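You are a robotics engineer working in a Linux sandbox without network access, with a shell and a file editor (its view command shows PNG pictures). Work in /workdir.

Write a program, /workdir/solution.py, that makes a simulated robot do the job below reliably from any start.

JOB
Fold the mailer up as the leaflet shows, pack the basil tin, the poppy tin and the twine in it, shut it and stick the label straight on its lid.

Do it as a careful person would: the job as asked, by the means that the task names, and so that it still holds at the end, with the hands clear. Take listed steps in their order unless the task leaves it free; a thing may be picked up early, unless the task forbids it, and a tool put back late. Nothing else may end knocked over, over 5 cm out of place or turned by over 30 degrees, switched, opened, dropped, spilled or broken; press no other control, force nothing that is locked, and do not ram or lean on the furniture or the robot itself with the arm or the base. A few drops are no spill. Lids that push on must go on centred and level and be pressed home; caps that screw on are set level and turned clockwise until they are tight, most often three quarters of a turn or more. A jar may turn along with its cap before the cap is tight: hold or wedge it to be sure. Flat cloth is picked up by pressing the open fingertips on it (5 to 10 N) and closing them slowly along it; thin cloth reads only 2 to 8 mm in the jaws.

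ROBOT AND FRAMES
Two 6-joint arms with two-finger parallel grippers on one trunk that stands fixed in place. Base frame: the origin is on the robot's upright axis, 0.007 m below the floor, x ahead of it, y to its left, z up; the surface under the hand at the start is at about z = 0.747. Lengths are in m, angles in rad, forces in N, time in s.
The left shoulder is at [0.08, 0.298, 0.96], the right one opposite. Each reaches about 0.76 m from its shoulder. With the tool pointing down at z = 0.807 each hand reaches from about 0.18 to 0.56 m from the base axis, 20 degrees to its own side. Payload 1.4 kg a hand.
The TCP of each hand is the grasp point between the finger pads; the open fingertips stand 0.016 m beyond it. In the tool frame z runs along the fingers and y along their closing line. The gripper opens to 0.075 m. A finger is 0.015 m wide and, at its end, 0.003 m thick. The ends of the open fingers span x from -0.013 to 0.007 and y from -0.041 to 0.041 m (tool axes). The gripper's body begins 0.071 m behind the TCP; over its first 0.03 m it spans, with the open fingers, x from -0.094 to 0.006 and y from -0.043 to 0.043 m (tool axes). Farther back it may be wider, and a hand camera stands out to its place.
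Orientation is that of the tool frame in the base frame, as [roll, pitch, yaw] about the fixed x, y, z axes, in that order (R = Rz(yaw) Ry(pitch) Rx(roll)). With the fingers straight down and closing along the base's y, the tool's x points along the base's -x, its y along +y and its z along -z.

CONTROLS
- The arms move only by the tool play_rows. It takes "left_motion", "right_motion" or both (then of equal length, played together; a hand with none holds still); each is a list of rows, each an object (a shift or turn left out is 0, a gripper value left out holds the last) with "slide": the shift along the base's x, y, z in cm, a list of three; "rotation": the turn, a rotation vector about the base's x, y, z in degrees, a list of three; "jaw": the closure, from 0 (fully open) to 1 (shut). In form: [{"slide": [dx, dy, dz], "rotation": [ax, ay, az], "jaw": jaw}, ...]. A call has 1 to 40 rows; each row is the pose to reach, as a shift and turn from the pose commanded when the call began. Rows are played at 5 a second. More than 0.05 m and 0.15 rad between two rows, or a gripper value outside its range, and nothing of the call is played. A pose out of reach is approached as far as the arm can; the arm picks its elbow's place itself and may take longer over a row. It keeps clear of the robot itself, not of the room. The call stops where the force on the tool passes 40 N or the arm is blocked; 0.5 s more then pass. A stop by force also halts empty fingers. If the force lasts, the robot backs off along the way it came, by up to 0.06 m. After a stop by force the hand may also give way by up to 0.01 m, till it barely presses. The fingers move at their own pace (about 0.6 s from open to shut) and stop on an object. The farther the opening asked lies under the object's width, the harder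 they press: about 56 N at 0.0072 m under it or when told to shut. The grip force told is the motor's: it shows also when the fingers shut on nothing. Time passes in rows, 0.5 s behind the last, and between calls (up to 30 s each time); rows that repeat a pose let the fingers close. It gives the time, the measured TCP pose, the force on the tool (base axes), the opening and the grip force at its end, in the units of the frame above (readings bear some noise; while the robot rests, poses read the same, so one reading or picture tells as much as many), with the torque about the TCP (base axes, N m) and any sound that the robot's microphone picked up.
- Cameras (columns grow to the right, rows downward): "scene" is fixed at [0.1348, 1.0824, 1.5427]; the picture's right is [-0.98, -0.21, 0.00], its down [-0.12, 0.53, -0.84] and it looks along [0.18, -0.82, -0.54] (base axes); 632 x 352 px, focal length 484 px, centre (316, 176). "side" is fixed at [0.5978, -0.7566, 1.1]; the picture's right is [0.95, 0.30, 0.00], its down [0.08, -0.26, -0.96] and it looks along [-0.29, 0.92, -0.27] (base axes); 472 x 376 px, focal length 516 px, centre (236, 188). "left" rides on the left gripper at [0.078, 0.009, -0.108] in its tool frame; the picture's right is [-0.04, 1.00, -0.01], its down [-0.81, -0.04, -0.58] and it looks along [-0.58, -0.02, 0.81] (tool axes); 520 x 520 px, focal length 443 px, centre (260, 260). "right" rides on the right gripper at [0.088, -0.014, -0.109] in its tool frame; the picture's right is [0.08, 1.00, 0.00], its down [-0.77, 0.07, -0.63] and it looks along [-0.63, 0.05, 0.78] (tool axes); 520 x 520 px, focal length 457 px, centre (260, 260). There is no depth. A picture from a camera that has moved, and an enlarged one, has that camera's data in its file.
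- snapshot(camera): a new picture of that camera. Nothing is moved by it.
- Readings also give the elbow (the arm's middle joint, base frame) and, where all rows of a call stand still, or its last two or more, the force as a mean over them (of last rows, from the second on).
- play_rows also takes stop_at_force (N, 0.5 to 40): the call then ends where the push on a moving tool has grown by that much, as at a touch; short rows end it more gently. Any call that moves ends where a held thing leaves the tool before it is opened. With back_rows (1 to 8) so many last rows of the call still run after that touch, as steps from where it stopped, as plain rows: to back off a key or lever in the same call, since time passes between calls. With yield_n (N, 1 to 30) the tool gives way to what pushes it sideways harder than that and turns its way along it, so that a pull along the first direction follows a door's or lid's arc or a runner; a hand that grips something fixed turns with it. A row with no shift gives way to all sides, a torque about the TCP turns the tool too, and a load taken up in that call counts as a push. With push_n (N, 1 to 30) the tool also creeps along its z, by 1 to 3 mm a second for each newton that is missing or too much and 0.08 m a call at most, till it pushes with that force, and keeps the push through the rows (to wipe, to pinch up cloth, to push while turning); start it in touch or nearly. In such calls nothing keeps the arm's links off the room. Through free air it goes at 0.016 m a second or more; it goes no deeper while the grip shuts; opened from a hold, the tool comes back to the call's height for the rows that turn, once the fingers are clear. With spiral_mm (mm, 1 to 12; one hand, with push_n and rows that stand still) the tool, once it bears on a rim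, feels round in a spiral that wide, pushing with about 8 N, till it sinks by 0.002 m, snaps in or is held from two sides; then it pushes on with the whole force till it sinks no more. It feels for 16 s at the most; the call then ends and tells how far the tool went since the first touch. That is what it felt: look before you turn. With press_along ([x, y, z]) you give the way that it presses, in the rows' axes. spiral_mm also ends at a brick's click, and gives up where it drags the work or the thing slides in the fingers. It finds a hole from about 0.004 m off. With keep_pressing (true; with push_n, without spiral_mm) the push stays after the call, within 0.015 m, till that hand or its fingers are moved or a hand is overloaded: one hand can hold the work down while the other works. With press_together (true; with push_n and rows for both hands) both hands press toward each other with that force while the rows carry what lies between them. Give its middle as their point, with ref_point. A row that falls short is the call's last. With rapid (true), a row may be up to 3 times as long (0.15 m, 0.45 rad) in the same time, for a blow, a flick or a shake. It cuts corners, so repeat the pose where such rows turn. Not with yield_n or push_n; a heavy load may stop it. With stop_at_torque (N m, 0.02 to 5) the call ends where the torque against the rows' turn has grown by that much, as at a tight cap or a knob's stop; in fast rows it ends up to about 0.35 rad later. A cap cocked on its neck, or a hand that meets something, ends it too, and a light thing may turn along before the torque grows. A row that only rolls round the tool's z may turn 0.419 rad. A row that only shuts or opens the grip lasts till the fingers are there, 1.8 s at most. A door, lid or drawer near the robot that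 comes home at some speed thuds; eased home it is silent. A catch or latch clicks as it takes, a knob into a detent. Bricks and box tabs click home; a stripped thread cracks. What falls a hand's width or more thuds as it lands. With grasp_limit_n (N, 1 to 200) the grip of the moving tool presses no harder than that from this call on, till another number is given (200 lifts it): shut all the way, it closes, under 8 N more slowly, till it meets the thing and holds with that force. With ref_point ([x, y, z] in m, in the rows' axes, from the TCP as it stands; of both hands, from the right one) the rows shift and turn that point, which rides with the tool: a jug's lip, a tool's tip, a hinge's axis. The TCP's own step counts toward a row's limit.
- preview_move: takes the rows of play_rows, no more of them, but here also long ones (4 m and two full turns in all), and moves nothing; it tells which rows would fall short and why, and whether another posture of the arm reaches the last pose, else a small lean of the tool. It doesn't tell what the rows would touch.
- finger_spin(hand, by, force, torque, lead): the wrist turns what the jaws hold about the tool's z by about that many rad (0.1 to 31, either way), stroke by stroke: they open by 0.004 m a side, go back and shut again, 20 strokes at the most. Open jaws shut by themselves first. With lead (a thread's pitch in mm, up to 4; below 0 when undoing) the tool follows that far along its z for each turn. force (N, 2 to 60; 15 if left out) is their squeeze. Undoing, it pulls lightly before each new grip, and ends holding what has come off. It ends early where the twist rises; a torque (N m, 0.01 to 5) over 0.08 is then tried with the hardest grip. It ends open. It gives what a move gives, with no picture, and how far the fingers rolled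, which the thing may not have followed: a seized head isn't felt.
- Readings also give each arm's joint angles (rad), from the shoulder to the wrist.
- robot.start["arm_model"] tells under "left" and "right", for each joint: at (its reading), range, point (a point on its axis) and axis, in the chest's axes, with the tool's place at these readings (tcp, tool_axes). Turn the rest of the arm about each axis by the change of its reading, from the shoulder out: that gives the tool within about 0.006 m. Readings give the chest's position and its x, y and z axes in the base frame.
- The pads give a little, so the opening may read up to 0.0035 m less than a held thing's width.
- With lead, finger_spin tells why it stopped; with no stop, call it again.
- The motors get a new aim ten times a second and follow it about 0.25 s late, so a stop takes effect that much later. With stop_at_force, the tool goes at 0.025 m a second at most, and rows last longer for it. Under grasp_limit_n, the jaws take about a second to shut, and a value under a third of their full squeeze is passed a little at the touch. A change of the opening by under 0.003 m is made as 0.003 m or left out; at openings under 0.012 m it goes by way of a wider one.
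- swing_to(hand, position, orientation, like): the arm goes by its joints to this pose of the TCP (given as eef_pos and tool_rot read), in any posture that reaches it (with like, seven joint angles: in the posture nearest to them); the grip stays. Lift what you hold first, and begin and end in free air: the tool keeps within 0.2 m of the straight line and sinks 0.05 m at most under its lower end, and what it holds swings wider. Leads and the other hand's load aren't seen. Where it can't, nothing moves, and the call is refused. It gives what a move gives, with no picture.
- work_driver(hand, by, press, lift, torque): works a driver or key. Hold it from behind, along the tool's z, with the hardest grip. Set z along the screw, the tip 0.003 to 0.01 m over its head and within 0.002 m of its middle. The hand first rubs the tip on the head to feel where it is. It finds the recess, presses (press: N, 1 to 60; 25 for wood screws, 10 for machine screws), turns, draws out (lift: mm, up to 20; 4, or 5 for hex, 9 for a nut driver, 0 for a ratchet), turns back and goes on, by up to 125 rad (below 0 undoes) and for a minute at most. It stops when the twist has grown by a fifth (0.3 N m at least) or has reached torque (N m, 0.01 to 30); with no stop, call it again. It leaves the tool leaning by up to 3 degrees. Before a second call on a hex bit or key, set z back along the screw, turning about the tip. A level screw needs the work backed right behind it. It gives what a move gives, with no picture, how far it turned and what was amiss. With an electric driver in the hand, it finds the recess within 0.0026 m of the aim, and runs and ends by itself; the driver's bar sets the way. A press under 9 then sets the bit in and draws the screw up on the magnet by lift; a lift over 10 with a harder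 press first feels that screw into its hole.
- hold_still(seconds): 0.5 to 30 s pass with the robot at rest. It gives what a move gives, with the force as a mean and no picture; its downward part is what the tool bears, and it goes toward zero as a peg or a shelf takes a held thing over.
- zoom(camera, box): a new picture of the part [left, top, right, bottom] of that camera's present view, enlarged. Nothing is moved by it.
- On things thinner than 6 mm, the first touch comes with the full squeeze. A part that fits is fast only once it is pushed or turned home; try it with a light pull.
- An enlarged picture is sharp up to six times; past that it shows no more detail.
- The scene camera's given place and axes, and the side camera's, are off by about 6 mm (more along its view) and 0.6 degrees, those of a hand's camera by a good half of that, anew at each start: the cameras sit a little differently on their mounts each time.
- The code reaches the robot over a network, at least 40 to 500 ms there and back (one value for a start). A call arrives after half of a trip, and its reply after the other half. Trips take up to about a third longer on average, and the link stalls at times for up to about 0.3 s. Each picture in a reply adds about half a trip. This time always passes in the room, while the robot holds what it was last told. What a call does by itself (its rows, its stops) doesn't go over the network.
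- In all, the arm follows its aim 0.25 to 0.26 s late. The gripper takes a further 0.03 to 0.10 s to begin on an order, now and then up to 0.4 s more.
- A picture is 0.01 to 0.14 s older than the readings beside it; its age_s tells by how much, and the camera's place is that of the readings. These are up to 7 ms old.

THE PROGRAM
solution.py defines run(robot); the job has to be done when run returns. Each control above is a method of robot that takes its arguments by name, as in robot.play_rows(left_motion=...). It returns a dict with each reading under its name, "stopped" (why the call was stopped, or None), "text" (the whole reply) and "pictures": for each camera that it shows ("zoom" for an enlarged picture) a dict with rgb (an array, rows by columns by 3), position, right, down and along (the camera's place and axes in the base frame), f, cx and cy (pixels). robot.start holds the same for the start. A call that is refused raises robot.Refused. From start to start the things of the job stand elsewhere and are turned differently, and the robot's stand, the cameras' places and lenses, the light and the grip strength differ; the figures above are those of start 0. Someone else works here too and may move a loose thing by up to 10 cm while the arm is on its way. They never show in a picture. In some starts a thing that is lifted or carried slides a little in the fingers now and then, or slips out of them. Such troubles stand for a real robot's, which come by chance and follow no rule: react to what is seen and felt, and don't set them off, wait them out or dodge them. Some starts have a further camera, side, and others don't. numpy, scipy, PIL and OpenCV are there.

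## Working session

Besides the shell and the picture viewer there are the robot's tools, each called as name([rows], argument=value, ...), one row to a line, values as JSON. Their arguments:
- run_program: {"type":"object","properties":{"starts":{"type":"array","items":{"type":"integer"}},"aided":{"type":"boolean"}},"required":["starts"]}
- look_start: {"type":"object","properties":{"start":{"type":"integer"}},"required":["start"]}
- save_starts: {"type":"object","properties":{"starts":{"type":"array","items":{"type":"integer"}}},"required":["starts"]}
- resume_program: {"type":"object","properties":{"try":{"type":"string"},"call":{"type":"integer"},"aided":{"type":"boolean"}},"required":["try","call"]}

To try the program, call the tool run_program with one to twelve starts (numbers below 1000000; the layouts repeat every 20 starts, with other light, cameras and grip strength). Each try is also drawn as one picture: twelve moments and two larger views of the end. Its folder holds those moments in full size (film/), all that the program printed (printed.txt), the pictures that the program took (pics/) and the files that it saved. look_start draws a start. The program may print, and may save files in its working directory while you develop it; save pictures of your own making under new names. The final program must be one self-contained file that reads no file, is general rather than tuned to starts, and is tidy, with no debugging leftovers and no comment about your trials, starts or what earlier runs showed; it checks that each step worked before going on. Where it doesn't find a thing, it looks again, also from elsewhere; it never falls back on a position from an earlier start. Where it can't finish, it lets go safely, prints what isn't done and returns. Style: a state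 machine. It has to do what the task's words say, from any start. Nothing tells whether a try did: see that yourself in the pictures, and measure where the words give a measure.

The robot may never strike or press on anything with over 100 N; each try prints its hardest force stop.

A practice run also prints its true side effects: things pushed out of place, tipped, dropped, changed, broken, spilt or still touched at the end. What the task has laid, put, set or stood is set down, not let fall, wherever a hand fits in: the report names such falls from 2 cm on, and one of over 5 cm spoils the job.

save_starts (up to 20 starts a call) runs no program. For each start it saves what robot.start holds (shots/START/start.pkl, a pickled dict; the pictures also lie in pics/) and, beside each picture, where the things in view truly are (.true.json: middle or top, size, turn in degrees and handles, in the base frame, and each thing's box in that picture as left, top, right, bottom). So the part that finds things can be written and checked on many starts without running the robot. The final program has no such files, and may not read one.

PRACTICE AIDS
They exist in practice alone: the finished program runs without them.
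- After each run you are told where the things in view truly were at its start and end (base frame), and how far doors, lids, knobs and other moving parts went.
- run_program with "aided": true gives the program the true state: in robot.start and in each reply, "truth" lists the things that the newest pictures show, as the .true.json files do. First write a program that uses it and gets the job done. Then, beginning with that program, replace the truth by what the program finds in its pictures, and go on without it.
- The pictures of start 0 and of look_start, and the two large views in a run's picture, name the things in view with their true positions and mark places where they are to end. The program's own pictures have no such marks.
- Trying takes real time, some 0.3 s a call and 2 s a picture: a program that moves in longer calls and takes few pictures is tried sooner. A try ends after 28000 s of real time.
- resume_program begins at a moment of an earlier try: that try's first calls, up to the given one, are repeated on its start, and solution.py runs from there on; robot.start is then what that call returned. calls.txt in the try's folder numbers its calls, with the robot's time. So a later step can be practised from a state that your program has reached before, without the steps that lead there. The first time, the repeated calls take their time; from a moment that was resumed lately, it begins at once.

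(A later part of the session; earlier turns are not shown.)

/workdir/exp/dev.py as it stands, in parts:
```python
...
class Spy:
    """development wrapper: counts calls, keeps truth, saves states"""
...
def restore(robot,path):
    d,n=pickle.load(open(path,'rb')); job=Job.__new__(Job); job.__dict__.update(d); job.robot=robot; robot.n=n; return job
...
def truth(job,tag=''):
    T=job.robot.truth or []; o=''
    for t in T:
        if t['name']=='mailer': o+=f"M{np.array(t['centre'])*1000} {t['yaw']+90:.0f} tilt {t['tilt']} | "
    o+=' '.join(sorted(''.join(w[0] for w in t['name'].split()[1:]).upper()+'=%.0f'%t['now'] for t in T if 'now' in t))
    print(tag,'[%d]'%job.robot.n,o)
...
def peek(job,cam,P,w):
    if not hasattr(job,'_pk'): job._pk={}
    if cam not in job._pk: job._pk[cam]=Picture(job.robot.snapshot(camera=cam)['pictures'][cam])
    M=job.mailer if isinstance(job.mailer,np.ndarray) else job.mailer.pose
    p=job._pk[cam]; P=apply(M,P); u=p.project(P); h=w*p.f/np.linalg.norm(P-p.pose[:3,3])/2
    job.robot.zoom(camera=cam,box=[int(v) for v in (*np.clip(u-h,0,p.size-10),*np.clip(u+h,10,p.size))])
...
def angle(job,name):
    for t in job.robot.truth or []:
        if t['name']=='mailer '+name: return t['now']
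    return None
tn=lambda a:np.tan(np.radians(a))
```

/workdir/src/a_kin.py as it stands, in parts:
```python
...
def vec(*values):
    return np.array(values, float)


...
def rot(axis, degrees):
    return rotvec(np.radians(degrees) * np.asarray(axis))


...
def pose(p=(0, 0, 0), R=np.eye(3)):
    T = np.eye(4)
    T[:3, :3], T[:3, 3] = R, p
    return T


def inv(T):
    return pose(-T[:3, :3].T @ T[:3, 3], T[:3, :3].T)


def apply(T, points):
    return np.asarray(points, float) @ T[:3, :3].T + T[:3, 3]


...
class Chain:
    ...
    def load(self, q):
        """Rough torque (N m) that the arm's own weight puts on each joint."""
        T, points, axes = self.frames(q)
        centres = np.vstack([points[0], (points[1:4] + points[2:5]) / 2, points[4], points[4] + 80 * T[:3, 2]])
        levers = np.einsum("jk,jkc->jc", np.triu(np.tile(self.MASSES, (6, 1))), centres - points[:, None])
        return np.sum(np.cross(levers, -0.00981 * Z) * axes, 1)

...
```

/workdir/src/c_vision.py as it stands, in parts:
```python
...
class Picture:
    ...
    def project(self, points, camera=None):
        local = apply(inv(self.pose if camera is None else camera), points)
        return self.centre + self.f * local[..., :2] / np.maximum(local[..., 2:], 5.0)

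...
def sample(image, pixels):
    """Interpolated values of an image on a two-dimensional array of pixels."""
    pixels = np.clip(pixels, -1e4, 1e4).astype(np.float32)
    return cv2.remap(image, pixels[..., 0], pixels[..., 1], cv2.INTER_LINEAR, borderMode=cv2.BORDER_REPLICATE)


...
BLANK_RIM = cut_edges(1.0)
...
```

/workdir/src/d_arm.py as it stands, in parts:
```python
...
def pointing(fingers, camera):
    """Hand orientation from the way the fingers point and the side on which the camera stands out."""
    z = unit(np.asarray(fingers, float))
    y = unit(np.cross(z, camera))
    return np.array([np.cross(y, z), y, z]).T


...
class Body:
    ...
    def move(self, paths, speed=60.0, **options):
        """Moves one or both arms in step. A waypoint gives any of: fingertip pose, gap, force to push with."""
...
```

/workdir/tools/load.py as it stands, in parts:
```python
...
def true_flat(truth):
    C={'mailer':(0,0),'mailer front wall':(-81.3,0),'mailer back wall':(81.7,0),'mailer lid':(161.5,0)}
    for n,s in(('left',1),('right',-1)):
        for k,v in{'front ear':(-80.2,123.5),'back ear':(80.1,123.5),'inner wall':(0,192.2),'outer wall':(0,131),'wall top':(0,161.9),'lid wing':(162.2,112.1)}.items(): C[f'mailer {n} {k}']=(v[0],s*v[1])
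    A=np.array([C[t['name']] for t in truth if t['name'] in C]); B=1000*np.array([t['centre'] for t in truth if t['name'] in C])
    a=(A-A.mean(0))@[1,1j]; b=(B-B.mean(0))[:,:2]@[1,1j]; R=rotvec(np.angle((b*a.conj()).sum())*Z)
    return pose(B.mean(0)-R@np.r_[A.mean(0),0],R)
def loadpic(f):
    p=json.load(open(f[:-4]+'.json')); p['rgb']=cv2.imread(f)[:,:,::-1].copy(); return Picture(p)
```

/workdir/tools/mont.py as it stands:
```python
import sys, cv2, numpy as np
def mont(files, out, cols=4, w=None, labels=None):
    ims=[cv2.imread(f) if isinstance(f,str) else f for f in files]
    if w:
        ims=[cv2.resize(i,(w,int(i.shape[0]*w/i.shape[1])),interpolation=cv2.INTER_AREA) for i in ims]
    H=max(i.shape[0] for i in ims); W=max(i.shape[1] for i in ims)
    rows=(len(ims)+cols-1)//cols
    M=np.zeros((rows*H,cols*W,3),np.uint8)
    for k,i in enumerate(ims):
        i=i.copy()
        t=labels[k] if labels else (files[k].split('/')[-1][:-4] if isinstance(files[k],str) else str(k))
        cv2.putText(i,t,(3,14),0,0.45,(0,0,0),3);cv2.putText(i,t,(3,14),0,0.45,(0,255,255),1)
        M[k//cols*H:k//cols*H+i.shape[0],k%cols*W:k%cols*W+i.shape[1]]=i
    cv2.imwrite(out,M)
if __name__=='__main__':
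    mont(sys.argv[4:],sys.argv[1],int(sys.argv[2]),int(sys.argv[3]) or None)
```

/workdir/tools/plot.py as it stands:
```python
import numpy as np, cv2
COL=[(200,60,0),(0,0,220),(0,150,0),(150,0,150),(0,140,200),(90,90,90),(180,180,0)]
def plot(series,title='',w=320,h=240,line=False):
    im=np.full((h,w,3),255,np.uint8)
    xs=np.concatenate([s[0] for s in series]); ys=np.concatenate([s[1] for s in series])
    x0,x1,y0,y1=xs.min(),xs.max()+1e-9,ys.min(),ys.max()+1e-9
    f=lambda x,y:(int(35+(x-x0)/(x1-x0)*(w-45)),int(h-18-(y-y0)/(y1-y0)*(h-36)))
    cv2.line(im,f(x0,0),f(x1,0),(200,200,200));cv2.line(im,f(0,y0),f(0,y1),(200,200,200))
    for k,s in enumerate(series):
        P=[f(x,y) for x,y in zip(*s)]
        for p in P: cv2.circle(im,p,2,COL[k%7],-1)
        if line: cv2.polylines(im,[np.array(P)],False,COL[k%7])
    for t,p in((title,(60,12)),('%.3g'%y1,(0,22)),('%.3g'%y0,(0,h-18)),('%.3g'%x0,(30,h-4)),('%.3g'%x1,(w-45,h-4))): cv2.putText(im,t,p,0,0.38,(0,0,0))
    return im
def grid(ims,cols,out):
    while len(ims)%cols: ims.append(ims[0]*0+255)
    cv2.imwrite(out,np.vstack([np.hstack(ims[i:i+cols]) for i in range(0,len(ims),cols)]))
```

resume_program(try="007_start14", call=40, aided=true)

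```text
start 14: the program ran to its end; ended at 119 s after 33 calls; force stops 0; side effects: post mailer is still touched; picture: runs/013_start14/film.png
truly, at the start (base frame, m): mailer middle [0.384, 0.048, 0.733], turned -81.0 degrees; basil tin middle [0.427, 0.345, 0.74], turned -116.0 degrees; mailer inside top [0.388, 0.049, 0.734], turned -81.0 degrees; poppy tin middle [0.471, 0.236, 0.74], turned 139.0 degrees; twine middle [0.628, 0.292, 0.741], turned 84.0 degrees; label middle [0.534, -0.232, 0.806], turned -71.0 degrees; mailer right front ear middle [0.324, -0.086, 0.733], turned to -0.0 degrees (shut 90.0, open 0.0); mailer left inner wall middle [0.354, 0.238, 0.733], turned to 0.0 degrees (shut 90.0, open 0.0); mailer left wall top middle [0.358, 0.208, 0.733], turned to 0.0 degrees (shut 90.0, open 0.0); mailer left outer wall middle [0.363, 0.177, 0.733], turned to -0.0 degrees (shut 90.0, open 0.0); mailer right outer wall middle [0.404, -0.081, 0.733], turned to -0.0 degrees (shut 90.0, open 0.0); mailer left front ear middle [0.285, 0.158, 0.733], turned to -0.0 degrees (shut 90.0, open 0.0); mailer front wall middle [0.303, 0.035, 0.733], turned to 0.0 degrees (shut 90.0, open 0.0); mailer right wall top middle [0.409, -0.112, 0.733], turned to 0.0 degrees (shut 90.0, open 0.0); mailer right inner wall middle [0.413, -0.142, 0.733], turned to 0.0 degrees (shut 90.0, open 0.0); mailer left back ear middle [0.444, 0.183, 0.733], turned to 0.0 degrees (shut 90.0, open 0.0)
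truly, at the end (base frame, m): mailer middle [0.396, 0.046, 0.733], turned -74.0 degrees; basil tin middle [0.427, 0.345, 0.74], turned -116.0 degrees; mailer inside top [0.4, 0.047, 0.734], turned -74.0 degrees; poppy tin middle [0.471, 0.236, 0.74], turned 139.0 degrees; twine middle [0.628, 0.292, 0.741], turned 84.0 degrees; label middle [0.534, -0.232, 0.806], turned -71.0 degrees; mailer left outer wall middle [0.36, 0.172, 0.733], turned to 0.0 degrees (shut 90.0, open 0.0); mailer left wall top middle [0.352, 0.202, 0.733], turned to -0.0 degrees (shut 90.0, open 0.0); mailer left back ear middle [0.439, 0.186, 0.733], turned to 0.0 degrees (shut 90.0, open 0.0); mailer right front ear middle [0.352, -0.095, 0.733], turned to 0.0 degrees (shut 90.0, open 0.0); mailer front wall middle [0.318, 0.024, 0.733], turned to 0.7 degrees (shut 90.0, open 0.0); mailer left front ear middle [0.285, 0.143, 0.733], turned to 0.0 degrees (shut 90.0, open 0.0); mailer left inner wall middle [0.344, 0.231, 0.733], turned to -0.0 degrees (shut 90.0, open 0.0); mailer back wall middle [0.474, 0.068, 0.733], turned to 0.0 degrees (shut 90.0, open 0.0); mailer right outer wall middle [0.431, -0.08, 0.733], turned to 0.0 degrees (shut 90.0, open 0.0); mailer right wall top middle [0.44, -0.11, 0.733], turned to -0.0 degrees (shut 90.0, open 0.0)
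truly, parts that move: mailer right front ear turns from 90 (shut) to 0 (open) degrees: -0 at the start, -0 to -0 on the way, 0 at the end; mailer left inner wall turns from 90 (shut) to 0 (open) degrees: 0 at the start, 0 to 0 on the way, -0 at the end; mailer left wall top turns from 90 (shut) to 0 (open) degrees: 0 at the start, 0 to 0 on the way, -0 at the end; mailer left outer wall turns from 90 (shut) to 0 (open) degrees: -0 at the start, -0 to -0 on the way, 0 at the end; mailer right outer wall turns from 90 (shut) to 0 (open) degrees: -0 at the start, -0 to -0 on the way, 0 at the end; mailer left front ear turns from 90 (shut) to 0 (open) degrees: -0 at the start, -0 to -0 on the way, 0 at the end; mailer front wall turns from 90 (shut) to 0 (open) degrees: 0 at the start, 0 to 1.1 on the way, 0.7 at the end; mailer right wall top turns from 90 (shut) to 0 (open) degrees: 0 at the start, 0 to 0 on the way, -0 at the end
push [-105.   -71.1   -0.5] [-7.9 -5.2  3.8]  [46] M[386.  47. 733.] 10 tilt 0 | BW=0 FW=-0 LBE=0 LFE=0 LIW=-0 LOW=0 LWT=-0 RFE=0 ROW=0 RWT=-0
12 [-74.3 -55.2  23.5] [ 0.3  0.2 -2.4]  [48] M[387.  47. 733.] 11 tilt 0 | BW=0 FW=0 LBE=0 LFE=0 LIW=-0 LOW=0 LWT=-0 RFE=0 ROW=0 RWT=-0
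push [-107.7  -66.1   -0.7] [-8.4 -3.4  3. ]  [53] M[388.  47. 733.] 11 tilt 0 | BW=0 FW=0 LBE=0 LFE=0 LIW=-0 LOW=0 LWT=-0 RFE=0 ROW=0 RWT=-0
12 [-75.5 -53.5  26.6] [-0.9  0.5 -1.2]  [55] M[390.  47. 733.] 13 tilt 0 | BW=0 FW=1 LBE=0 LFE=0 LIW=-0 LOW=0 LWT=-0 RFE=0 ROW=0 RWT=-0
push [-108.3  -65.6   -0.6] [-9.7 -3.9  4.7]  [60] M[391.  47. 733.] 13 tilt 0 | BW=0 FW=1 LBE=0 LFE=0 LIW=-0 LOW=0 LWT=-0 RFE=0 ROW=0 RWT=-0
12 [-73.6 -52.7  27.7] [-0.2  0.6 -1.3]  [62] M[394.  46. 733.] 15 tilt 0 | BW=0 FW=1 LBE=0 LFE=0 LIW=-0 LOW=0 LWT=-0 RFE=0 ROW=0 RWT=0
push [-108.2  -66.5   -0.8] [-9.4 -5.   4.6]  [67] M[394.  46. 733.] 15 tilt 0 | BW=0 FW=1 LBE=0 LFE=0 LIW=-0 LOW=0 LWT=-0 RFE=0 ROW=0 RWT=-0
12 [-74.  -53.6  28.8] [ 0.5  1.7 -0.9]  [69] M[396.  46. 733.] 16 tilt 0 | BW=0 FW=1 LBE=0 LFE=0 LIW=-0 LOW=0 LWT=-0 RFE=0 ROW=0 RWT=-0
30 [-86.6 -62.4  32.7] [-0.2  0.8 -1.3]  [73] M[396.  46. 733.] 16 tilt 0 | BW=0 FW=1 LBE=0 LFE=0 LIW=-0 LOW=0 LWT=-0 RFE=0 ROW=0 RWT=-0
```

```bash
cd /workdir && ./last 4 400
```

```text
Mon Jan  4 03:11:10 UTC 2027
runs/013_start14
```

View /workdir/v/a.png

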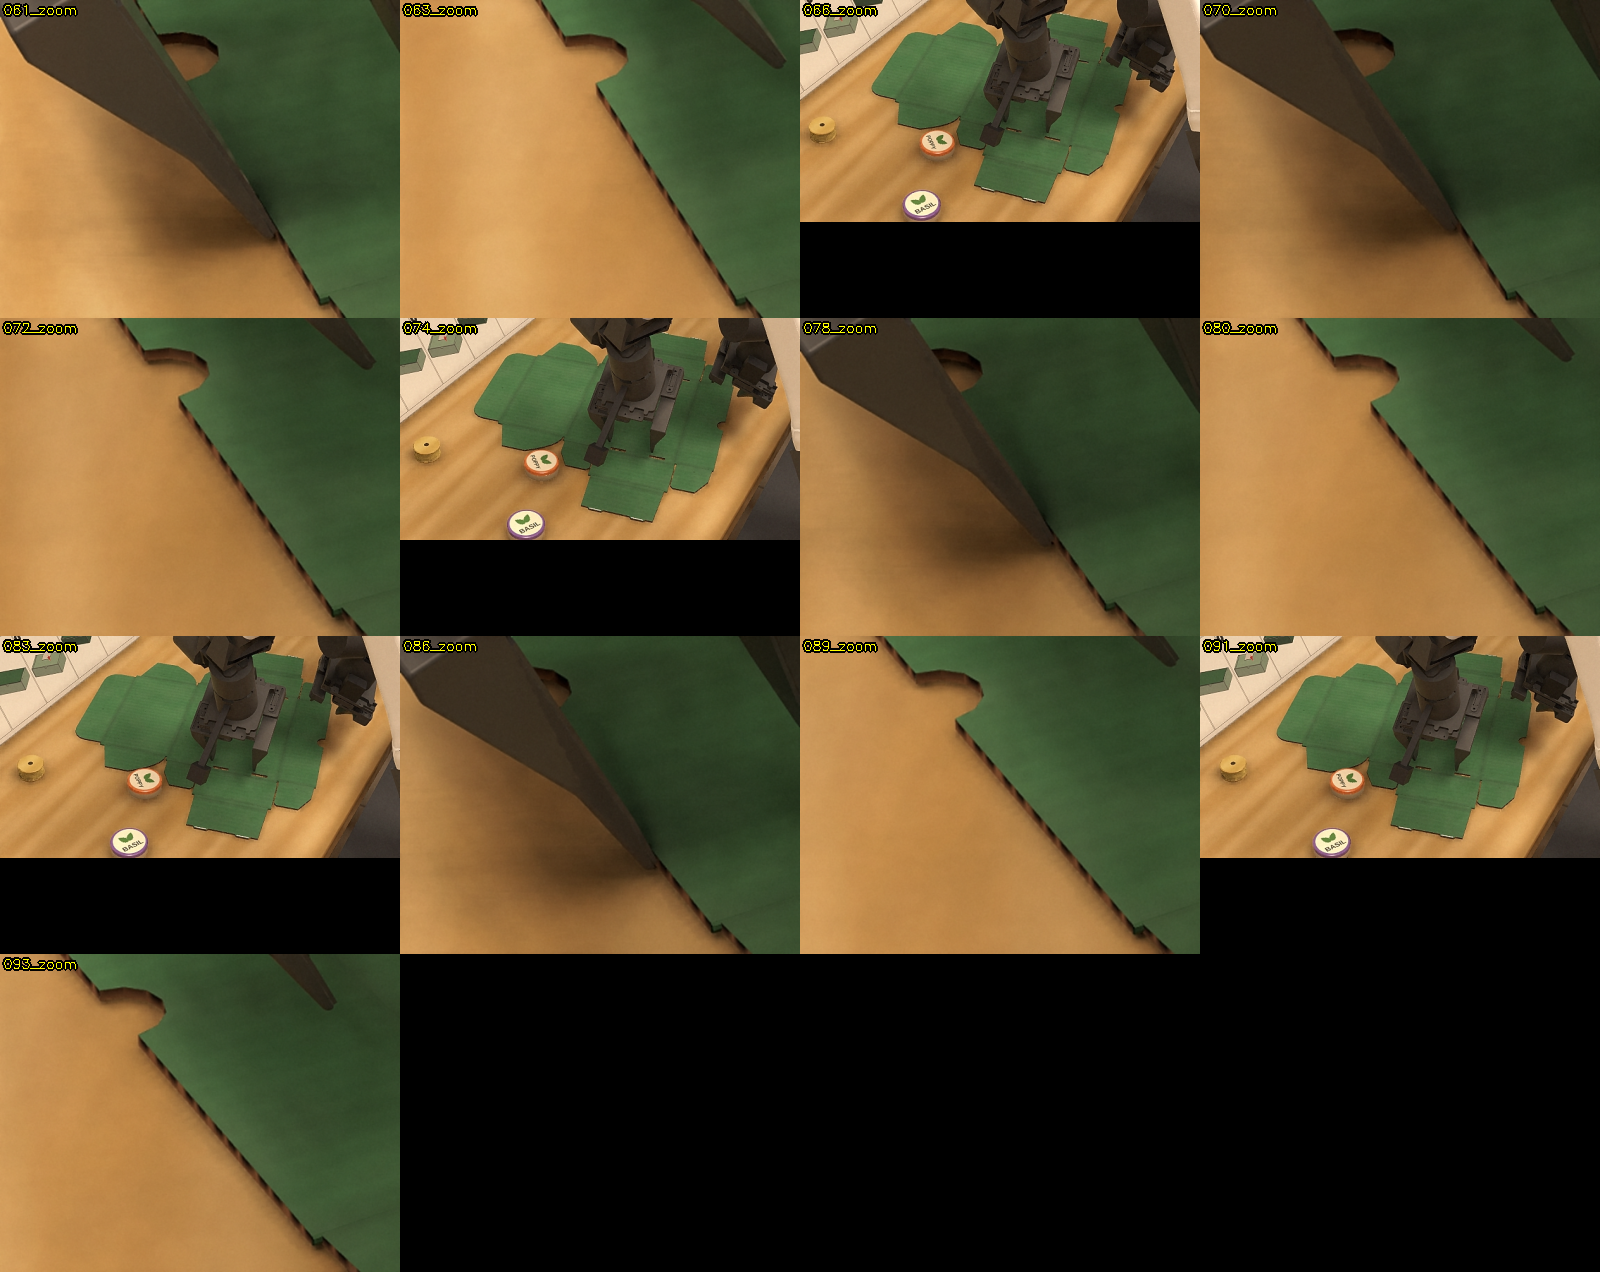

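```bash
cd /workdir && cat > exp/e5.py <<'E'
def run(robot):
    job=restore(Spy(robot),'/workdir/runs/007_start14/state_cal.pkl'); L,R=job.arms
    M=job.mailer@pose(1.7*Z)
    def P(p,f,c,off=0): return M@pose(p,pointing(f,c))@pose((0,-off,0))
    F=lambda *f: M[:3,:3]@vec(*f)
    fh=(0,-tn(25),-1)
    f=(0,tn(35),-1); x=-78
    def arc(a,r,out=0):
        a=np.radians(a); return (x,-100-r*np.cos(a)-out*np.sin(a),r*np.sin(a)-out*np.cos(a))
    def st(tag,near=False):
        print(tag,apply(inv(M)@R.tip,(0,-20,0)),R.force,end=' '); peek(job,'side',(x,-110,20),160); truth(job)
    Q=lambda p:P(p,f,-X,-20)
    job.move({L:[(P((-50,70,120),fh,Y),75),P((-50,70,20),fh,Y)],R:[(Q((x,-157,120)),40),Q((x,-157,20))]},150)
    job.move({L:[P((-50,70,3),fh,Y),-15*Z]},30)
    job.move({R:[Q((x,-156,-1.5)),-2*Z]},30)
    job.move({R:[(Q((x,-151.3,-1.5)),F(0,5,-2))],L:[F(0,-3,-15)]},20); st('push',1)
    job.move({R:[(Q(arc(15,51.3)),F(0,4,-1))]},20); st('15',1)
    job.move({R:[(Q(arc(30,51.3)),F(0,2,-1))],L:[-12*Z]},20); st('30',1)
    if angle(job,'right front ear')<10: return
    job.move({R:[(Q(arc(30,40,2)),0*Z),Q(arc(12,50,2))]},20); st('free')
    for a in (60,90,110,130,150):
        job.move({R:[Q(arc(b,40,2)) for b in np.linspace(max(20,a-70),a,4)]},40); st('at %d'%a)
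        job.move({R:[Q(arc(b,45,2)) for b in np.linspace(a,max(15,a-70),4)]},60); st('free')
    for k in range(2):
        job.robot.hold_still(seconds=10); st('wait')
E
./mk e5
```

```text
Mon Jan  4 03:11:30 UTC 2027
```

resume_program(try="007_start14", call=40, aided=true)

```text
start 14: the program ran to its end; ended at 89 s after 10 calls; force stops 0; side effects: post mailer is still touched; post mailer front is still touched; picture: runs/014_start14/film.png
truly, at the start (base frame, m): mailer middle [0.384, 0.048, 0.733], turned -81.0 degrees; basil tin middle [0.427, 0.345, 0.74], turned -116.0 degrees; mailer inside top [0.388, 0.049, 0.734], turned -81.0 degrees; poppy tin middle [0.471, 0.236, 0.74], turned 139.0 degrees; twine middle [0.628, 0.292, 0.741], turned 84.0 degrees; label middle [0.534, -0.232, 0.806], turned -71.0 degrees; mailer right front ear middle [0.324, -0.086, 0.733], turned to -0.0 degrees (shut 90.0, open 0.0); mailer left inner wall middle [0.354, 0.238, 0.733], turned to 0.0 degrees (shut 90.0, open 0.0); mailer left wall top middle [0.358, 0.208, 0.733], turned to 0.0 degrees (shut 90.0, open 0.0); mailer left outer wall middle [0.363, 0.177, 0.733], turned to -0.0 degrees (shut 90.0, open 0.0); mailer right outer wall middle [0.404, -0.081, 0.733], turned to -0.0 degrees (shut 90.0, open 0.0); mailer left front ear middle [0.285, 0.158, 0.733], turned to -0.0 degrees (shut 90.0, open 0.0); mailer front wall middle [0.303, 0.035, 0.733], turned to 0.0 degrees (shut 90.0, open 0.0); mailer right wall top middle [0.409, -0.112, 0.733], turned to 0.0 degrees (shut 90.0, open 0.0); mailer right inner wall middle [0.413, -0.142, 0.733], turned to 0.0 degrees (shut 90.0, open 0.0); mailer left back ear middle [0.444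, 0.183, 0.733], turned to 0.0 degrees (shut 90.0, open 0.0)
truly, at the end (base frame, m): mailer middle [0.384, 0.048, 0.733], turned -81.0 degrees; basil tin middle [0.427, 0.345, 0.74], turned -116.0 degrees; mailer inside top [0.388, 0.049, 0.734], turned -81.0 degrees; poppy tin middle [0.471, 0.236, 0.74], turned 139.0 degrees; twine middle [0.628, 0.292, 0.741], turned 84.0 degrees; label middle [0.534, -0.232, 0.806], turned -71.0 degrees; mailer right front ear middle [0.323, -0.086, 0.733], turned to 1.1 degrees (shut 90.0, open 0.0); mailer left front ear middle [0.285, 0.158, 0.733], turned to 0.0 degrees (shut 90.0, open 0.0); mailer left outer wall middle [0.363, 0.177, 0.733], turned to 0.0 degrees (shut 90.0, open 0.0); mailer front wall middle [0.303, 0.035, 0.733], turned to 0.0 degrees (shut 90.0, open 0.0); mailer right outer wall middle [0.404, -0.081, 0.733], turned to -0.0 degrees (shut 90.0, open 0.0); mailer right wall top middle [0.409, -0.112, 0.733], turned to -0.0 degrees (shut 90.0, open 0.0); mailer left wall top middle [0.358, 0.208, 0.733], turned to -0.0 degrees (shut 90.0, open 0.0); mailer right inner wall middle [0.413, -0.142, 0.733], turned to -0.0 degrees (shut 90.0, open 0.0); mailer left inner wall middle [0.354, 0.238, 0.733], turned to -0.0 degrees (shut 90.0, open 0.0); mailer left back ear middle [0.444, 0.182, 0.733], turned to 0.0 degrees (shut 90.0, open 0.0)
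truly, parts that move: mailer right front ear turns from 90 (shut) to 0 (open) degrees: -0 at the start, -0 to 1.1 on the way, 1.1 at the end; mailer left inner wall turns from 90 (shut) to 0 (open) degrees: 0 at the start, 0 to 0 on the way, -0 at the end; mailer left wall top turns from 90 (shut) to 0 (open) degrees: 0 at the start, 0 to 0 on the way, -0 at the end; mailer left outer wall turns from 90 (shut) to 0 (open) degrees: -0 at the start, -0 to -0 on the way, 0 at the end; mailer right outer wall turns from 90 (shut) to 0 (open) degrees: -0 at the start, -0 to -0 on the way, -0 at the end; mailer left front ear turns from 90 (shut) to 0 (open) degrees: -0 at the start, -0 to -0 on the way, 0 at the end; mailer front wall turns from 90 (shut) to 0 (open) degrees: 0 at the start, 0 to 0 on the way, 0 at the end; mailer right wall top turns from 90 (shut) to 0 (open) degrees: 0 at the start, 0 to 0 on the way, -0 at the end
push [ -79.4 -151.1    0.1] [ 2.3 -7.4  7.5]  [46] M[384.  48. 733.] 9 tilt 0 | BW=0 FW=0 LBE=0 LFE=0 LIW=-0 LOW=0 LWT=-0 RFE=0 RIW=0 ROW=-0 RWT=0
15 [ -77.2 -135.6   17.7] [ 0.4  0.2 -2. ]  [48] M[384.  48. 733.] 9 tilt 0 | BW=0 FW=0 LBE=0 LFE=0 LIW=-0 LOW=0 LWT=-0 RFE=1 RIW=-0 ROW=-0 RWT=-0
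30 [ -76.5 -139.8   27.1] [ 0.  -1.  -1.5]  [50] M[384.  48. 733.] 9 tilt 0 | BW=0 FW=0 LBE=0 LFE=0 LIW=-0 LOW=0 LWT=-0 RFE=1 RIW=-0 ROW=-0 RWT=-0
```

```bash
cd /workdir && ./last 6 260
```

```text
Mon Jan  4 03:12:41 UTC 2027
runs/014_start14
```

View /workdir/v/a.png

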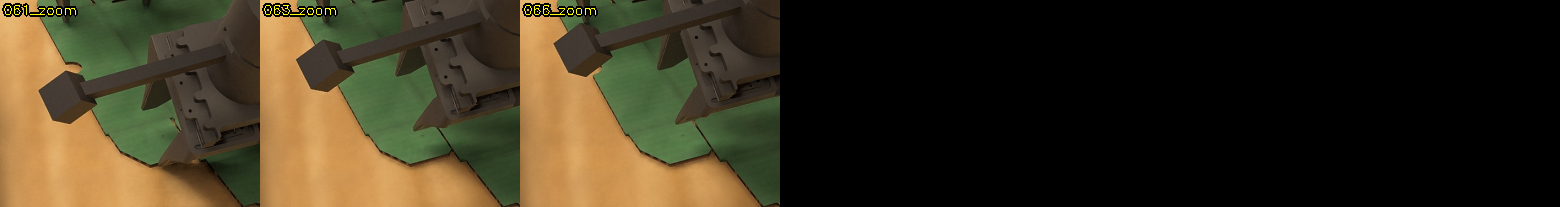

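```bash
cd /workdir && cat > exp/e5.py <<'E'
def run(robot):
    job=restore(Spy(robot),'/workdir/runs/007_start14/state_cal.pkl'); L,R=job.arms
    M=job.mailer@pose(1.7*Z)
    def P(p,f,c,off=0): return M@pose(p,pointing(f,c))@pose((0,-off,0))
    F=lambda *f: M[:3,:3]@vec(*f)
    fh=(0,-tn(25),-1)
    x=-78
    def st(tag):
        peek(job,'side',(x,-150,5),60); print(tag,apply(inv(M)@R.tip,(0,-20,0)),M[:3,:3].T@R.force,angle(job,'right front ear'),angle(job,'front wall'),job.robot.t)
    f=(0,tn(35),-1)
    Q=lambda p:P(p,f,-X,-20)
    job.move({L:[(P((-50,70,120),fh,Y),75),P((-50,70,20),fh,Y)],R:[(Q((x,-157,120)),40),Q((x,-157,20))]},150)
    job.move({L:[P((-50,70,3),fh,Y),-18*Z]},30)
    for tilt in (35,35,50,15):
        f=(0,tn(tilt),-1); print('tilt',tilt)
        job.move({R:[Q((x,-157,20))]},100)
        job.move({R:[Q((x,-156,-1.5)),-2*Z]},30)
        job.move({R:[(Q((x,-151.3,-1.5)),F(0,6,-2))],L:[F(0,-4,-18)]},20); st('push')
        for z in (0,1.5,3,4.5,6,8,10,12,15):
            job.move({R:[Q((x,-151.3,z))]},20); st(z)
            if apply(inv(M)@R.tip,(0,-20,0))[1]>-143: break
        job.move({R:[(Q((x,-150,z+2)),0*Z),Q((x,-160,z+2))],L:[-18*Z]*2},40); st('off')
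E
./mk e5
```

```text
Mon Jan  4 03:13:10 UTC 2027
```

resume_program(try="007_start14", call=40, aided=true)

```text
start 14: the program ran to its end; ended at 132 s after 73 calls; force stops 0; side effects: post mailer is still touched; post mailer front is still touched; picture: runs/015_start14/film.png
truly, at the start (base frame, m): mailer middle [0.384, 0.048, 0.733], turned -81.0 degrees; basil tin middle [0.427, 0.345, 0.74], turned -116.0 degrees; mailer inside top [0.388, 0.049, 0.734], turned -81.0 degrees; poppy tin middle [0.471, 0.236, 0.74], turned 139.0 degrees; twine middle [0.628, 0.292, 0.741], turned 84.0 degrees; label middle [0.534, -0.232, 0.806], turned -71.0 degrees; mailer right front ear middle [0.324, -0.086, 0.733], turned to -0.0 degrees (shut 90.0, open 0.0); mailer left inner wall middle [0.354, 0.238, 0.733], turned to 0.0 degrees (shut 90.0, open 0.0); mailer left wall top middle [0.358, 0.208, 0.733], turned to 0.0 degrees (shut 90.0, open 0.0); mailer left outer wall middle [0.363, 0.177, 0.733], turned to -0.0 degrees (shut 90.0, open 0.0); mailer right outer wall middle [0.404, -0.081, 0.733], turned to -0.0 degrees (shut 90.0, open 0.0); mailer left front ear middle [0.285, 0.158, 0.733], turned to -0.0 degrees (shut 90.0, open 0.0); mailer front wall middle [0.303, 0.035, 0.733], turned to 0.0 degrees (shut 90.0, open 0.0); mailer right wall top middle [0.409, -0.112, 0.733], turned to 0.0 degrees (shut 90.0, open 0.0); mailer right inner wall middle [0.413, -0.142, 0.733], turned to 0.0 degrees (shut 90.0, open 0.0); mailer left back ear middle [0.444, 0.183, 0.733], turned to 0.0 degrees (shut 90.0, open 0.0)
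truly, at the end (base frame, m): mailer middle [0.384, 0.048, 0.733], turned -81.0 degrees; basil tin middle [0.427, 0.345, 0.74], turned -116.0 degrees; mailer inside top [0.388, 0.049, 0.734], turned -81.0 degrees; poppy tin middle [0.471, 0.236, 0.74], turned 139.0 degrees; twine middle [0.628, 0.292, 0.741], turned 84.0 degrees; label middle [0.534, -0.232, 0.806], turned -71.0 degrees; mailer right front ear middle [0.323, -0.086, 0.734], turned to 1.5 degrees (shut 90.0, open 0.0); mailer left front ear middle [0.285, 0.158, 0.733], turned to 0.0 degrees (shut 90.0, open 0.0); mailer left outer wall middle [0.363, 0.177, 0.733], turned to 0.0 degrees (shut 90.0, open 0.0); mailer front wall middle [0.303, 0.035, 0.733], turned to -0.0 degrees (shut 90.0, open 0.0); mailer right outer wall middle [0.404, -0.081, 0.733], turned to -0.0 degrees (shut 90.0, open 0.0); mailer right wall top middle [0.409, -0.112, 0.733], turned to -0.0 degrees (shut 90.0, open 0.0); mailer left wall top middle [0.359, 0.208, 0.733], turned to -0.0 degrees (shut 90.0, open 0.0); mailer right inner wall middle [0.413, -0.142, 0.733], turned to 0.0 degrees (shut 90.0, open 0.0); mailer left inner wall middle [0.354, 0.238, 0.733], turned to -0.0 degrees (shut 90.0, open 0.0); mailer left back ear middle [0.444, 0.182, 0.733], turned to 0.0 degrees (shut 90.0, open 0.0)
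truly, parts that move: mailer right front ear turns from 90 (shut) to 0 (open) degrees: -0 at the start, -0 to 16.9 on the way, 1.5 at the end; mailer left inner wall turns from 90 (shut) to 0 (open) degrees: 0 at the start, 0 to 0 on the way, -0 at the end; mailer left wall top turns from 90 (shut) to 0 (open) degrees: 0 at the start, 0 to 0 on the way, -0 at the end; mailer left outer wall turns from 90 (shut) to 0 (open) degrees: -0 at the start, -0 to -0 on the way, 0 at the end; mailer right outer wall turns from 90 (shut) to 0 (open) degrees: -0 at the start, -0 to -0 on the way, -0 at the end; mailer left front ear turns from 90 (shut) to 0 (open) degrees: -0 at the start, -0 to -0 on the way, 0 at the end; mailer front wall turns from 90 (shut) to 0 (open) degrees: 0 at the start, 0 to 0 on the way, -0 at the end; mailer right wall top turns from 90 (shut) to 0 (open) degrees: 0 at the start, 0 to 0 on the way, -0 at the end
tilt 35
push [ -80.5 -151.2    0.5] [-0.1 -8.5  5.1] 0.0 0.0 87.2
0 [ -81.1 -151.3   -0.7] [ 3.1 -5.8 -1.9] 0.0 0.0 88.2
1.5 [ -81.2 -151.2   -0.6] [ 2.5 -6.4 -2.2] 0.0 0.0 89.2
3 [ -81.5 -151.1    0.8] [ 2.7 -5.4 -1.6] 1.9 0.0 90.1
4.5 [ -84.5 -147.8    3.4] [ 2.4 -0.8 -2.3] 0.3 0.0 91.0
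6 [ -86.1 -134.3   12. ] [ 3.4 -0.4 -1.6] 0.3 0.0 91.9
off [ -81.  -154.2   11.5] [ 2.7  1.1 -1.6] 0.3 0.0 93.9
tilt 35
push [ -83.9 -151.2    0.1] [ 0.2 -9.3  7. ] 0.3 -0.0 98.6
0 [ -84.5 -151.2   -1. ] [ 2.  -7.4 -0.7] 0.3 -0.0 99.6
1.5 [ -84.9 -151.3   -0.8] [ 3.3 -5.8 -1.9] 0.3 -0.0 100.5
3 [ -84.  -151.     0.4] [ 2.5 -5.4 -0.8] 0.8 -0.0 101.4
4.5 [ -84.7 -145.7    3.7] [ 2.2 -1.  -1.4] -0.0 0.0 102.4
6 [ -87.9 -133.4    9.6] [ 2.4 -0.5 -2. ] -0.0 -0.0 103.3
off [ -82.2 -153.9   11.2] [ 2.8  0.5 -1.8] -0.0 -0.0 105.3
tilt 50
push [ -78.3 -151.6   -0.6] [ 2.5 -7.7 -0.8] 0.3 -0.0 110.5
0 [ -78.8 -151.9   -0.9] [ 2.  -7.8 -0.6] 0.3 -0.0 111.4
1.5 [ -80.3 -152.    -0.1] [ 2.8 -7.  -1. ] 0.6 -0.0 112.3
3 [ -82.5 -143.7    4.9] [ 1.8 -1.3 -1.5] -0.0 -0.0 113.2
4.5 [ -83.9 -138.9    7.4] [ 1.8 -0.9 -2.5] -0.0 -0.0 114.2
off [ -76.4 -154.9   11.5] [-3.2  2.1  1.5] -0.0 -0.0 116.1
tilt 15
push [ -77.4 -149.9   -1.1] [-2.7 -6.5  4.5] -0.0 -0.0 121.8
0 [ -77.9 -150.1   -2.1] [ 0.3 -4.8 -2.5] 0.0 -0.0 122.7
1.5 [ -78.1 -150.1   -1.2] [ 0.1 -4.4 -2. ] 0.8 -0.0 123.7
3 [ -78.  -150.1    0.8] [-1.3 -4.3 -2. ] 3.1 -0.0 124.6
4.5 [ -78.  -149.9    1.5] [-0.5 -4.7 -2.5] 4.1 -0.0 125.5
6 [ -78.  -150.     3.8] [-0.  -4.8 -1.9] 6.8 -0.0 126.4
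8 [ -77.9 -149.5    5.7] [ 0.4 -4.4 -2.8] 8.8 -0.0 127.3
10 [ -78.  -149.4    8.1] [ 0.2 -4.4 -1.1] 11.5 -0.0 128.2
12 [ -77.9 -149.1    9.1] [ 0.1 -4.4 -2.3] 12.7 -0.0 129.2
15 [ -77.8 -148.4   12.3] [-1.  -3.7 -3. ] 16.9 -0.0 130.1
off [ -80.5 -160.3   17.1] [ 2.5  0.4 -1. ] 1.5 -0.0 132.0
```

```bash
cd /workdir && cat > exp/e5.py <<'E'
def run(robot):
    job=restore(Spy(robot),'/workdir/runs/007_start14/state_cal.pkl'); L,R=job.arms
    M=job.mailer@pose(1.7*Z)
    def P(p,f,c,off=0): return M@pose(p,pointing(f,c))@pose((0,-off,0))
    F=lambda *f: M[:3,:3]@vec(*f)
    fh=(0,-tn(30),-1)
    x=-78; g=15
    def arc(a,r,out=0):
        a=np.radians(a); return (x,-100-r*np.cos(a)-out*np.sin(a),r*np.sin(a)-out*np.cos(a))
    def st(tag):
        peek(job,'side',(x,-110,20),160); print(tag,apply(inv(M)@R.tip,(0,-g,0)),M[:3,:3].T@R.force,angle(job,'right front ear'),angle(job,'front wall'),job.robot.t)
    Q=lambda p,t:P(p,(0,tn(t),-1),-X,-g)
    job.move({L:[(P((-50,90,120),fh,Y),75),P((-50,90,20),fh,Y)],R:[(Q((x,-157,120),12),2*g),Q((x,-157,20),12)]},150)
    job.move({L:[P((-50,90,3),fh,Y),-18*Z]},30)
    for top in (30,45,60):
        job.move({R:[Q((x,-160,20),12)]},100)
        job.move({R:[Q((x,-156,-1.5),12),-2*Z]},30)
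        job.move({R:[(Q((x,-151.3,-1.5),12),F(0,6,-2))],L:[F(0,-4,-18)]},20)
        for a in range(15,top+1,15):
            job.move({R:[(Q(arc(a,51.3,1),12-0.6*a),F(0,6*np.cos(np.radians(a)),-6*np.sin(np.radians(a))))]},20); st(a)
        job.move({R:[0*Z,Q(arc(a,62,1),12-0.6*a)],L:[-18*Z]*2},40); st('off')
        job.move({R:[Q((x,-160,40),12)]},100)
        if angle(job,'right front ear')>8: break
    job.move({R:[Q((x,-160,0),35),Q((x,-142,0),35),Q(arc(30,40,2),35)]},40); st('under')
    for a in (45,60,90,110,130,150):
        job.move({R:[Q(arc(b,40,2),30) for b in np.linspace(max(20,a-90),a,5)]},60); st('at %d'%a)
        job.move({R:[Q(arc(b,45,2),30) for b in np.linspace(a,max(10,a-90),5)]},80); st('free')
    for k in range(2):
        job.robot.hold_still(seconds=10); st('wait')
E
./mk e5
```

```text
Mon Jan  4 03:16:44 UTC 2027
```

resume_program(try="007_start14", call=40, aided=true)

```text
start 14: the program ran to its end; ended at 159 s after 55 calls; force stops 0; side effects: post mailer is still touched; post mailer front is still touched; picture: runs/016_start14/film.png
truly, at the start (base frame, m): mailer middle [0.384, 0.048, 0.733], turned -81.0 degrees; basil tin middle [0.427, 0.345, 0.74], turned -116.0 degrees; mailer inside top [0.388, 0.049, 0.734], turned -81.0 degrees; poppy tin middle [0.471, 0.236, 0.74], turned 139.0 degrees; twine middle [0.628, 0.292, 0.741], turned 84.0 degrees; label middle [0.534, -0.232, 0.806], turned -71.0 degrees; mailer right front ear middle [0.324, -0.086, 0.733], turned to -0.0 degrees (shut 90.0, open 0.0); mailer left inner wall middle [0.354, 0.238, 0.733], turned to 0.0 degrees (shut 90.0, open 0.0); mailer left wall top middle [0.358, 0.208, 0.733], turned to 0.0 degrees (shut 90.0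, open 0.0); mailer left outer wall middle [0.363, 0.177, 0.733], turned to -0.0 degrees (shut 90.0, open 0.0); mailer right outer wall middle [0.404, -0.081, 0.733], turned to -0.0 degrees (shut 90.0, open 0.0); mailer left front ear middle [0.285, 0.158, 0.733], turned to -0.0 degrees (shut 90.0, open 0.0); mailer front wall middle [0.303, 0.035, 0.733], turned to 0.0 degrees (shut 90.0, open 0.0); mailer right wall top middle [0.409, -0.112, 0.733], turned to 0.0 degrees (shut 90.0, open 0.0); mailer right inner wall middle [0.413, -0.142, 0.733], turned to 0.0 degrees (shut 90.0, open 0.0); mailer left back ear middle [0.444, 0.183, 0.733], turned to 0.0 degrees (shut 90.0, open 0.0)
truly, at the end (base frame, m): mailer middle [0.384, 0.048, 0.733], turned -81.0 degrees; basil tin middle [0.427, 0.345, 0.74], turned -116.0 degrees; mailer inside top [0.388, 0.048, 0.734], turned -81.0 degrees; poppy tin middle [0.471, 0.236, 0.74], turned 139.0 degrees; twine middle [0.628, 0.292, 0.741], turned 84.0 degrees; label middle [0.534, -0.232, 0.806], turned -71.0 degrees; mailer right front ear middle [0.321, -0.069, 0.756], turned to 76.1 degrees (shut 90.0, open 0.0); mailer left front ear middle [0.286, 0.158, 0.733], turned to 0.1 degrees (shut 90.0, open 0.0); mailer left outer wall middle [0.364, 0.177, 0.733], turned to 0.1 degrees (shut 90.0, open 0.0); mailer left wall top middle [0.359, 0.208, 0.733], turned to -0.0 degrees (shut 90.0, open 0.0); mailer right outer wall middle [0.404, -0.082, 0.733], turned to -0.0 degrees (shut 90.0, open 0.0); mailer front wall middle [0.304, 0.035, 0.733], turned to -0.0 degrees (shut 90.0, open 0.0); mailer left inner wall middle [0.354, 0.238, 0.733], turned to -0.0 degrees (shut 90.0, open 0.0); mailer right wall top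 middle [0.409, -0.112, 0.733], turned to -0.0 degrees (shut 90.0, open 0.0); mailer right inner wall middle [0.413, -0.142, 0.733], turned to 0.0 degrees (shut 90.0, open 0.0); mailer left back ear middle [0.444, 0.182, 0.733], turned to 0.1 degrees (shut 90.0, open 0.0)
truly, parts that move: mailer right front ear turns from 90 (shut) to 0 (open) degrees: -0 at the start, -0 to 147.7 on the way, 76.1 at the end; mailer left inner wall turns from 90 (shut) to 0 (open) degrees: 0 at the start, 0 to 0 on the way, -0 at the end; mailer left wall top turns from 90 (shut) to 0 (open) degrees: 0 at the start, 0 to 0 on the way, -0 at the end; mailer left outer wall turns from 90 (shut) to 0 (open) degrees: -0 at the start, -0 to 0.1 on the way, 0.1 at the end; mailer right outer wall turns from 90 (shut) to 0 (open) degrees: -0 at the start, -0 to -0 on the way, -0 at the end; mailer left front ear turns from 90 (shut) to 0 (open) degrees: -0 at the start, -0 to 0.1 on the way, 0.1 at the end; mailer front wall turns from 90 (shut) to 0 (open) degrees: 0 at the start, 0 to 0 on the way, -0 at the end; mailer right wall top turns from 90 (shut) to 0 (open) degrees: 0 at the start, 0 to 0 on the way, -0 at the end
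15 [ -79.6 -148.3   11.7] [-3.1 -7.   0.6] 14.7 0.0 88.6
30 [ -79.4 -144.7   20.8] [-2.4 -6.4  1.4] 26.4 0.0 90.4
off [ -77.5 -153.8   31.8] [ 3.   2.  -2.1] 7.8 -0.0 92.3
15 [ -79.1 -146.5   11. ] [-2.6 -6.7  1.4] 23.1 -0.0 100.5
30 [ -79.1 -141.4   22. ] [-3.8 -6.5  3.5] 37.1 -0.0 102.0
45 [ -79.5 -134.1   30.5] [-2.8 -5.   3.3] 51.1 -0.0 103.5
off [ -78.2 -145.5   45. ] [ 3.6  3.1 -0.6] 23.2 -0.0 105.6
under [ -77.3 -140.    15.9] [-0.9 -0.8 -2. ] 32.7 -0.0 110.5
at 45 [ -77.2 -133.9   24.7] [ 0.3 -0.6 -1.9] 45.2 -0.0 112.2
free [ -80.6 -144.4    5. ] [0.3 1.6 0.6] 24.0 -0.0 114.0
at 60 [ -77.8 -126.3   30.9] [ 0.5 -1.4 -3.4] 56.4 -0.0 115.7
free [ -81.8 -144.5    4.5] [-0.1  0.3  2. ] 26.7 -0.0 117.4
at 90 [ -77.5 -106.7   38.8] [ 0.4 -1.2 -1.7] 85.3 -0.0 120.0
free [ -83.2 -144.5    3.9] [0.4 0.4 1.9] 41.7 -0.0 121.7
at 110 [-77.7 -93.   36.9] [-3.1 -2.3  1.6] 105.9 -0.0 124.2
free [ -80.5 -141.1   12.7] [-0.3  0.8  1.7] 53.2 -0.0 126.7
at 130 [-78.3 -80.5  31.2] [-2.3 -2.9  1.1] 126.3 -0.0 129.5
free [ -79.3 -135.4   27.3] [0.5 0.5 2.1] 64.3 -0.0 132.1
at 150 [-79.2 -70.2  21.7] [-2.1 -2.4  0.9] 147.7 -0.0 134.8
free [ -81.5 -124.6   36.7] [0.9 0.3 1.4] 76.1 -0.0 137.3
wait [ -81.5 -124.6   36.7] [0.9 0.3 1.4] 76.1 -0.0 148.0
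wait [ -81.5 -124.6   36.7] [0.9 0.3 1.4] 76.1 -0.0 158.7
```

```bash
cd /workdir && cat > tools/layouts.py <<'E'
exec(open('/workdir/tools/load.py').read())
def things(s):
    o={}
    for f in glob.glob(f'/workdir/shots/{s}/pics/*.true.json'):
        for t in json.load(open(f))['things']: o[t['name']]=t
    return o
if __name__=='__main__':
  ims=[]
  for s in range(20):
    T=things(s); M=true_flat(list(T.values())); p=loadpic(f'/workdir/shots/{s}/pics/000_scene.png')
    ys,xs=np.meshgrid(np.arange(650,-650,-3.25),np.arange(900,50,-3.25))
    im=sample(p.rgb,p.project(np.stack([xs,ys,xs*0+M[2,3]],-1)))[:,:,::-1].copy()
    px=lambda P:np.int32(np.stack([(650-P[...,1])/3.25,(900-P[...,0])/3.25],-1))
    for n,t in T.items():
        c=1000*np.array(t.get('centre',t.get('top',[0,0,0])))
        if n in('basil tin','poppy tin','twine'): cv2.circle(im,px(c).tolist(),7,(0,255,255),1)
        if n=='label':
            Lb=pose(c,rot(Z,t['yaw']+90)); cv2.polylines(im,[px(apply(Lb,[(-20,-60,0),(100,-60,0),(100,60,0),(-20,60,0)]))],True,(0,0,255),2)
    for v in px(apply(pose((370,0,0)),BLANK_RIM[0][::6])): cv2.circle(im,v.tolist(),0,(255,255,255))
    for y in(300,-300): cv2.circle(im,px(vec(60,y)).tolist(),8,(255,0,0),2)
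    ims.append(im); print(s,M[:3,3].round(),[n for n in T if not n.startswith('mailer')])
  mont(ims,'/workdir/v/a.png',4,None,[str(s) for s in range(20)])
E
python3 tools/layouts.py
```

```text
0 [306.  13. 749.] ['basil tin', 'poppy tin', 'twine', 'label']
1 [393.  17. 745.] ['basil tin', 'poppy tin', 'twine', 'label']
2 [374. -75. 751.] ['basil tin', 'poppy tin', 'twine', 'label', 'label feeder']
3 [ 465. -160.  736.] ['basil tin', 'poppy tin', 'twine', 'label']
4 [316.  78. 742.] ['basil tin', 'poppy tin', 'twine', 'label']
5 [347. -17. 740.] ['basil tin', 'poppy tin', 'twine', 'label']
6 [388. 162. 747.] ['basil tin', 'poppy tin', 'twine', 'label']
7 [ 330. -185.  741.] ['basil tin', 'poppy tin', 'twine', 'label']
8 [330.  18. 738.] ['basil tin', 'poppy tin', 'twine', 'label']
9 [257. 149. 744.] ['basil tin', 'poppy tin', 'twine', 'label']
10 [388.  16. 733.] ['basil tin', 'poppy tin', 'twine', 'label']
11 [361. -58. 743.] ['basil tin', 'poppy tin', 'twine', 'label']
12 [280. -38. 741.] ['basil tin', 'poppy tin', 'twine', 'label']
13 [ 290. -156.  741.] ['basil tin', 'poppy tin', 'twine', 'label']
14 [384.  48. 733.] ['basil tin', 'poppy tin', 'twine', 'label']
15 [300.  15. 736.] ['basil tin', 'poppy tin', 'twine', 'label']
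16 [346. 180. 742.] ['basil tin', 'poppy tin', 'twine', 'label']
17 [401. -10. 748.] ['basil tin', 'poppy tin', 'twine', 'label']
18 [336.  -6. 745.] ['basil tin', 'poppy tin', 'twine', 'label']
19 [303. -35. 744.] ['basil tin', 'poppy tin', 'twine', 'label']
```

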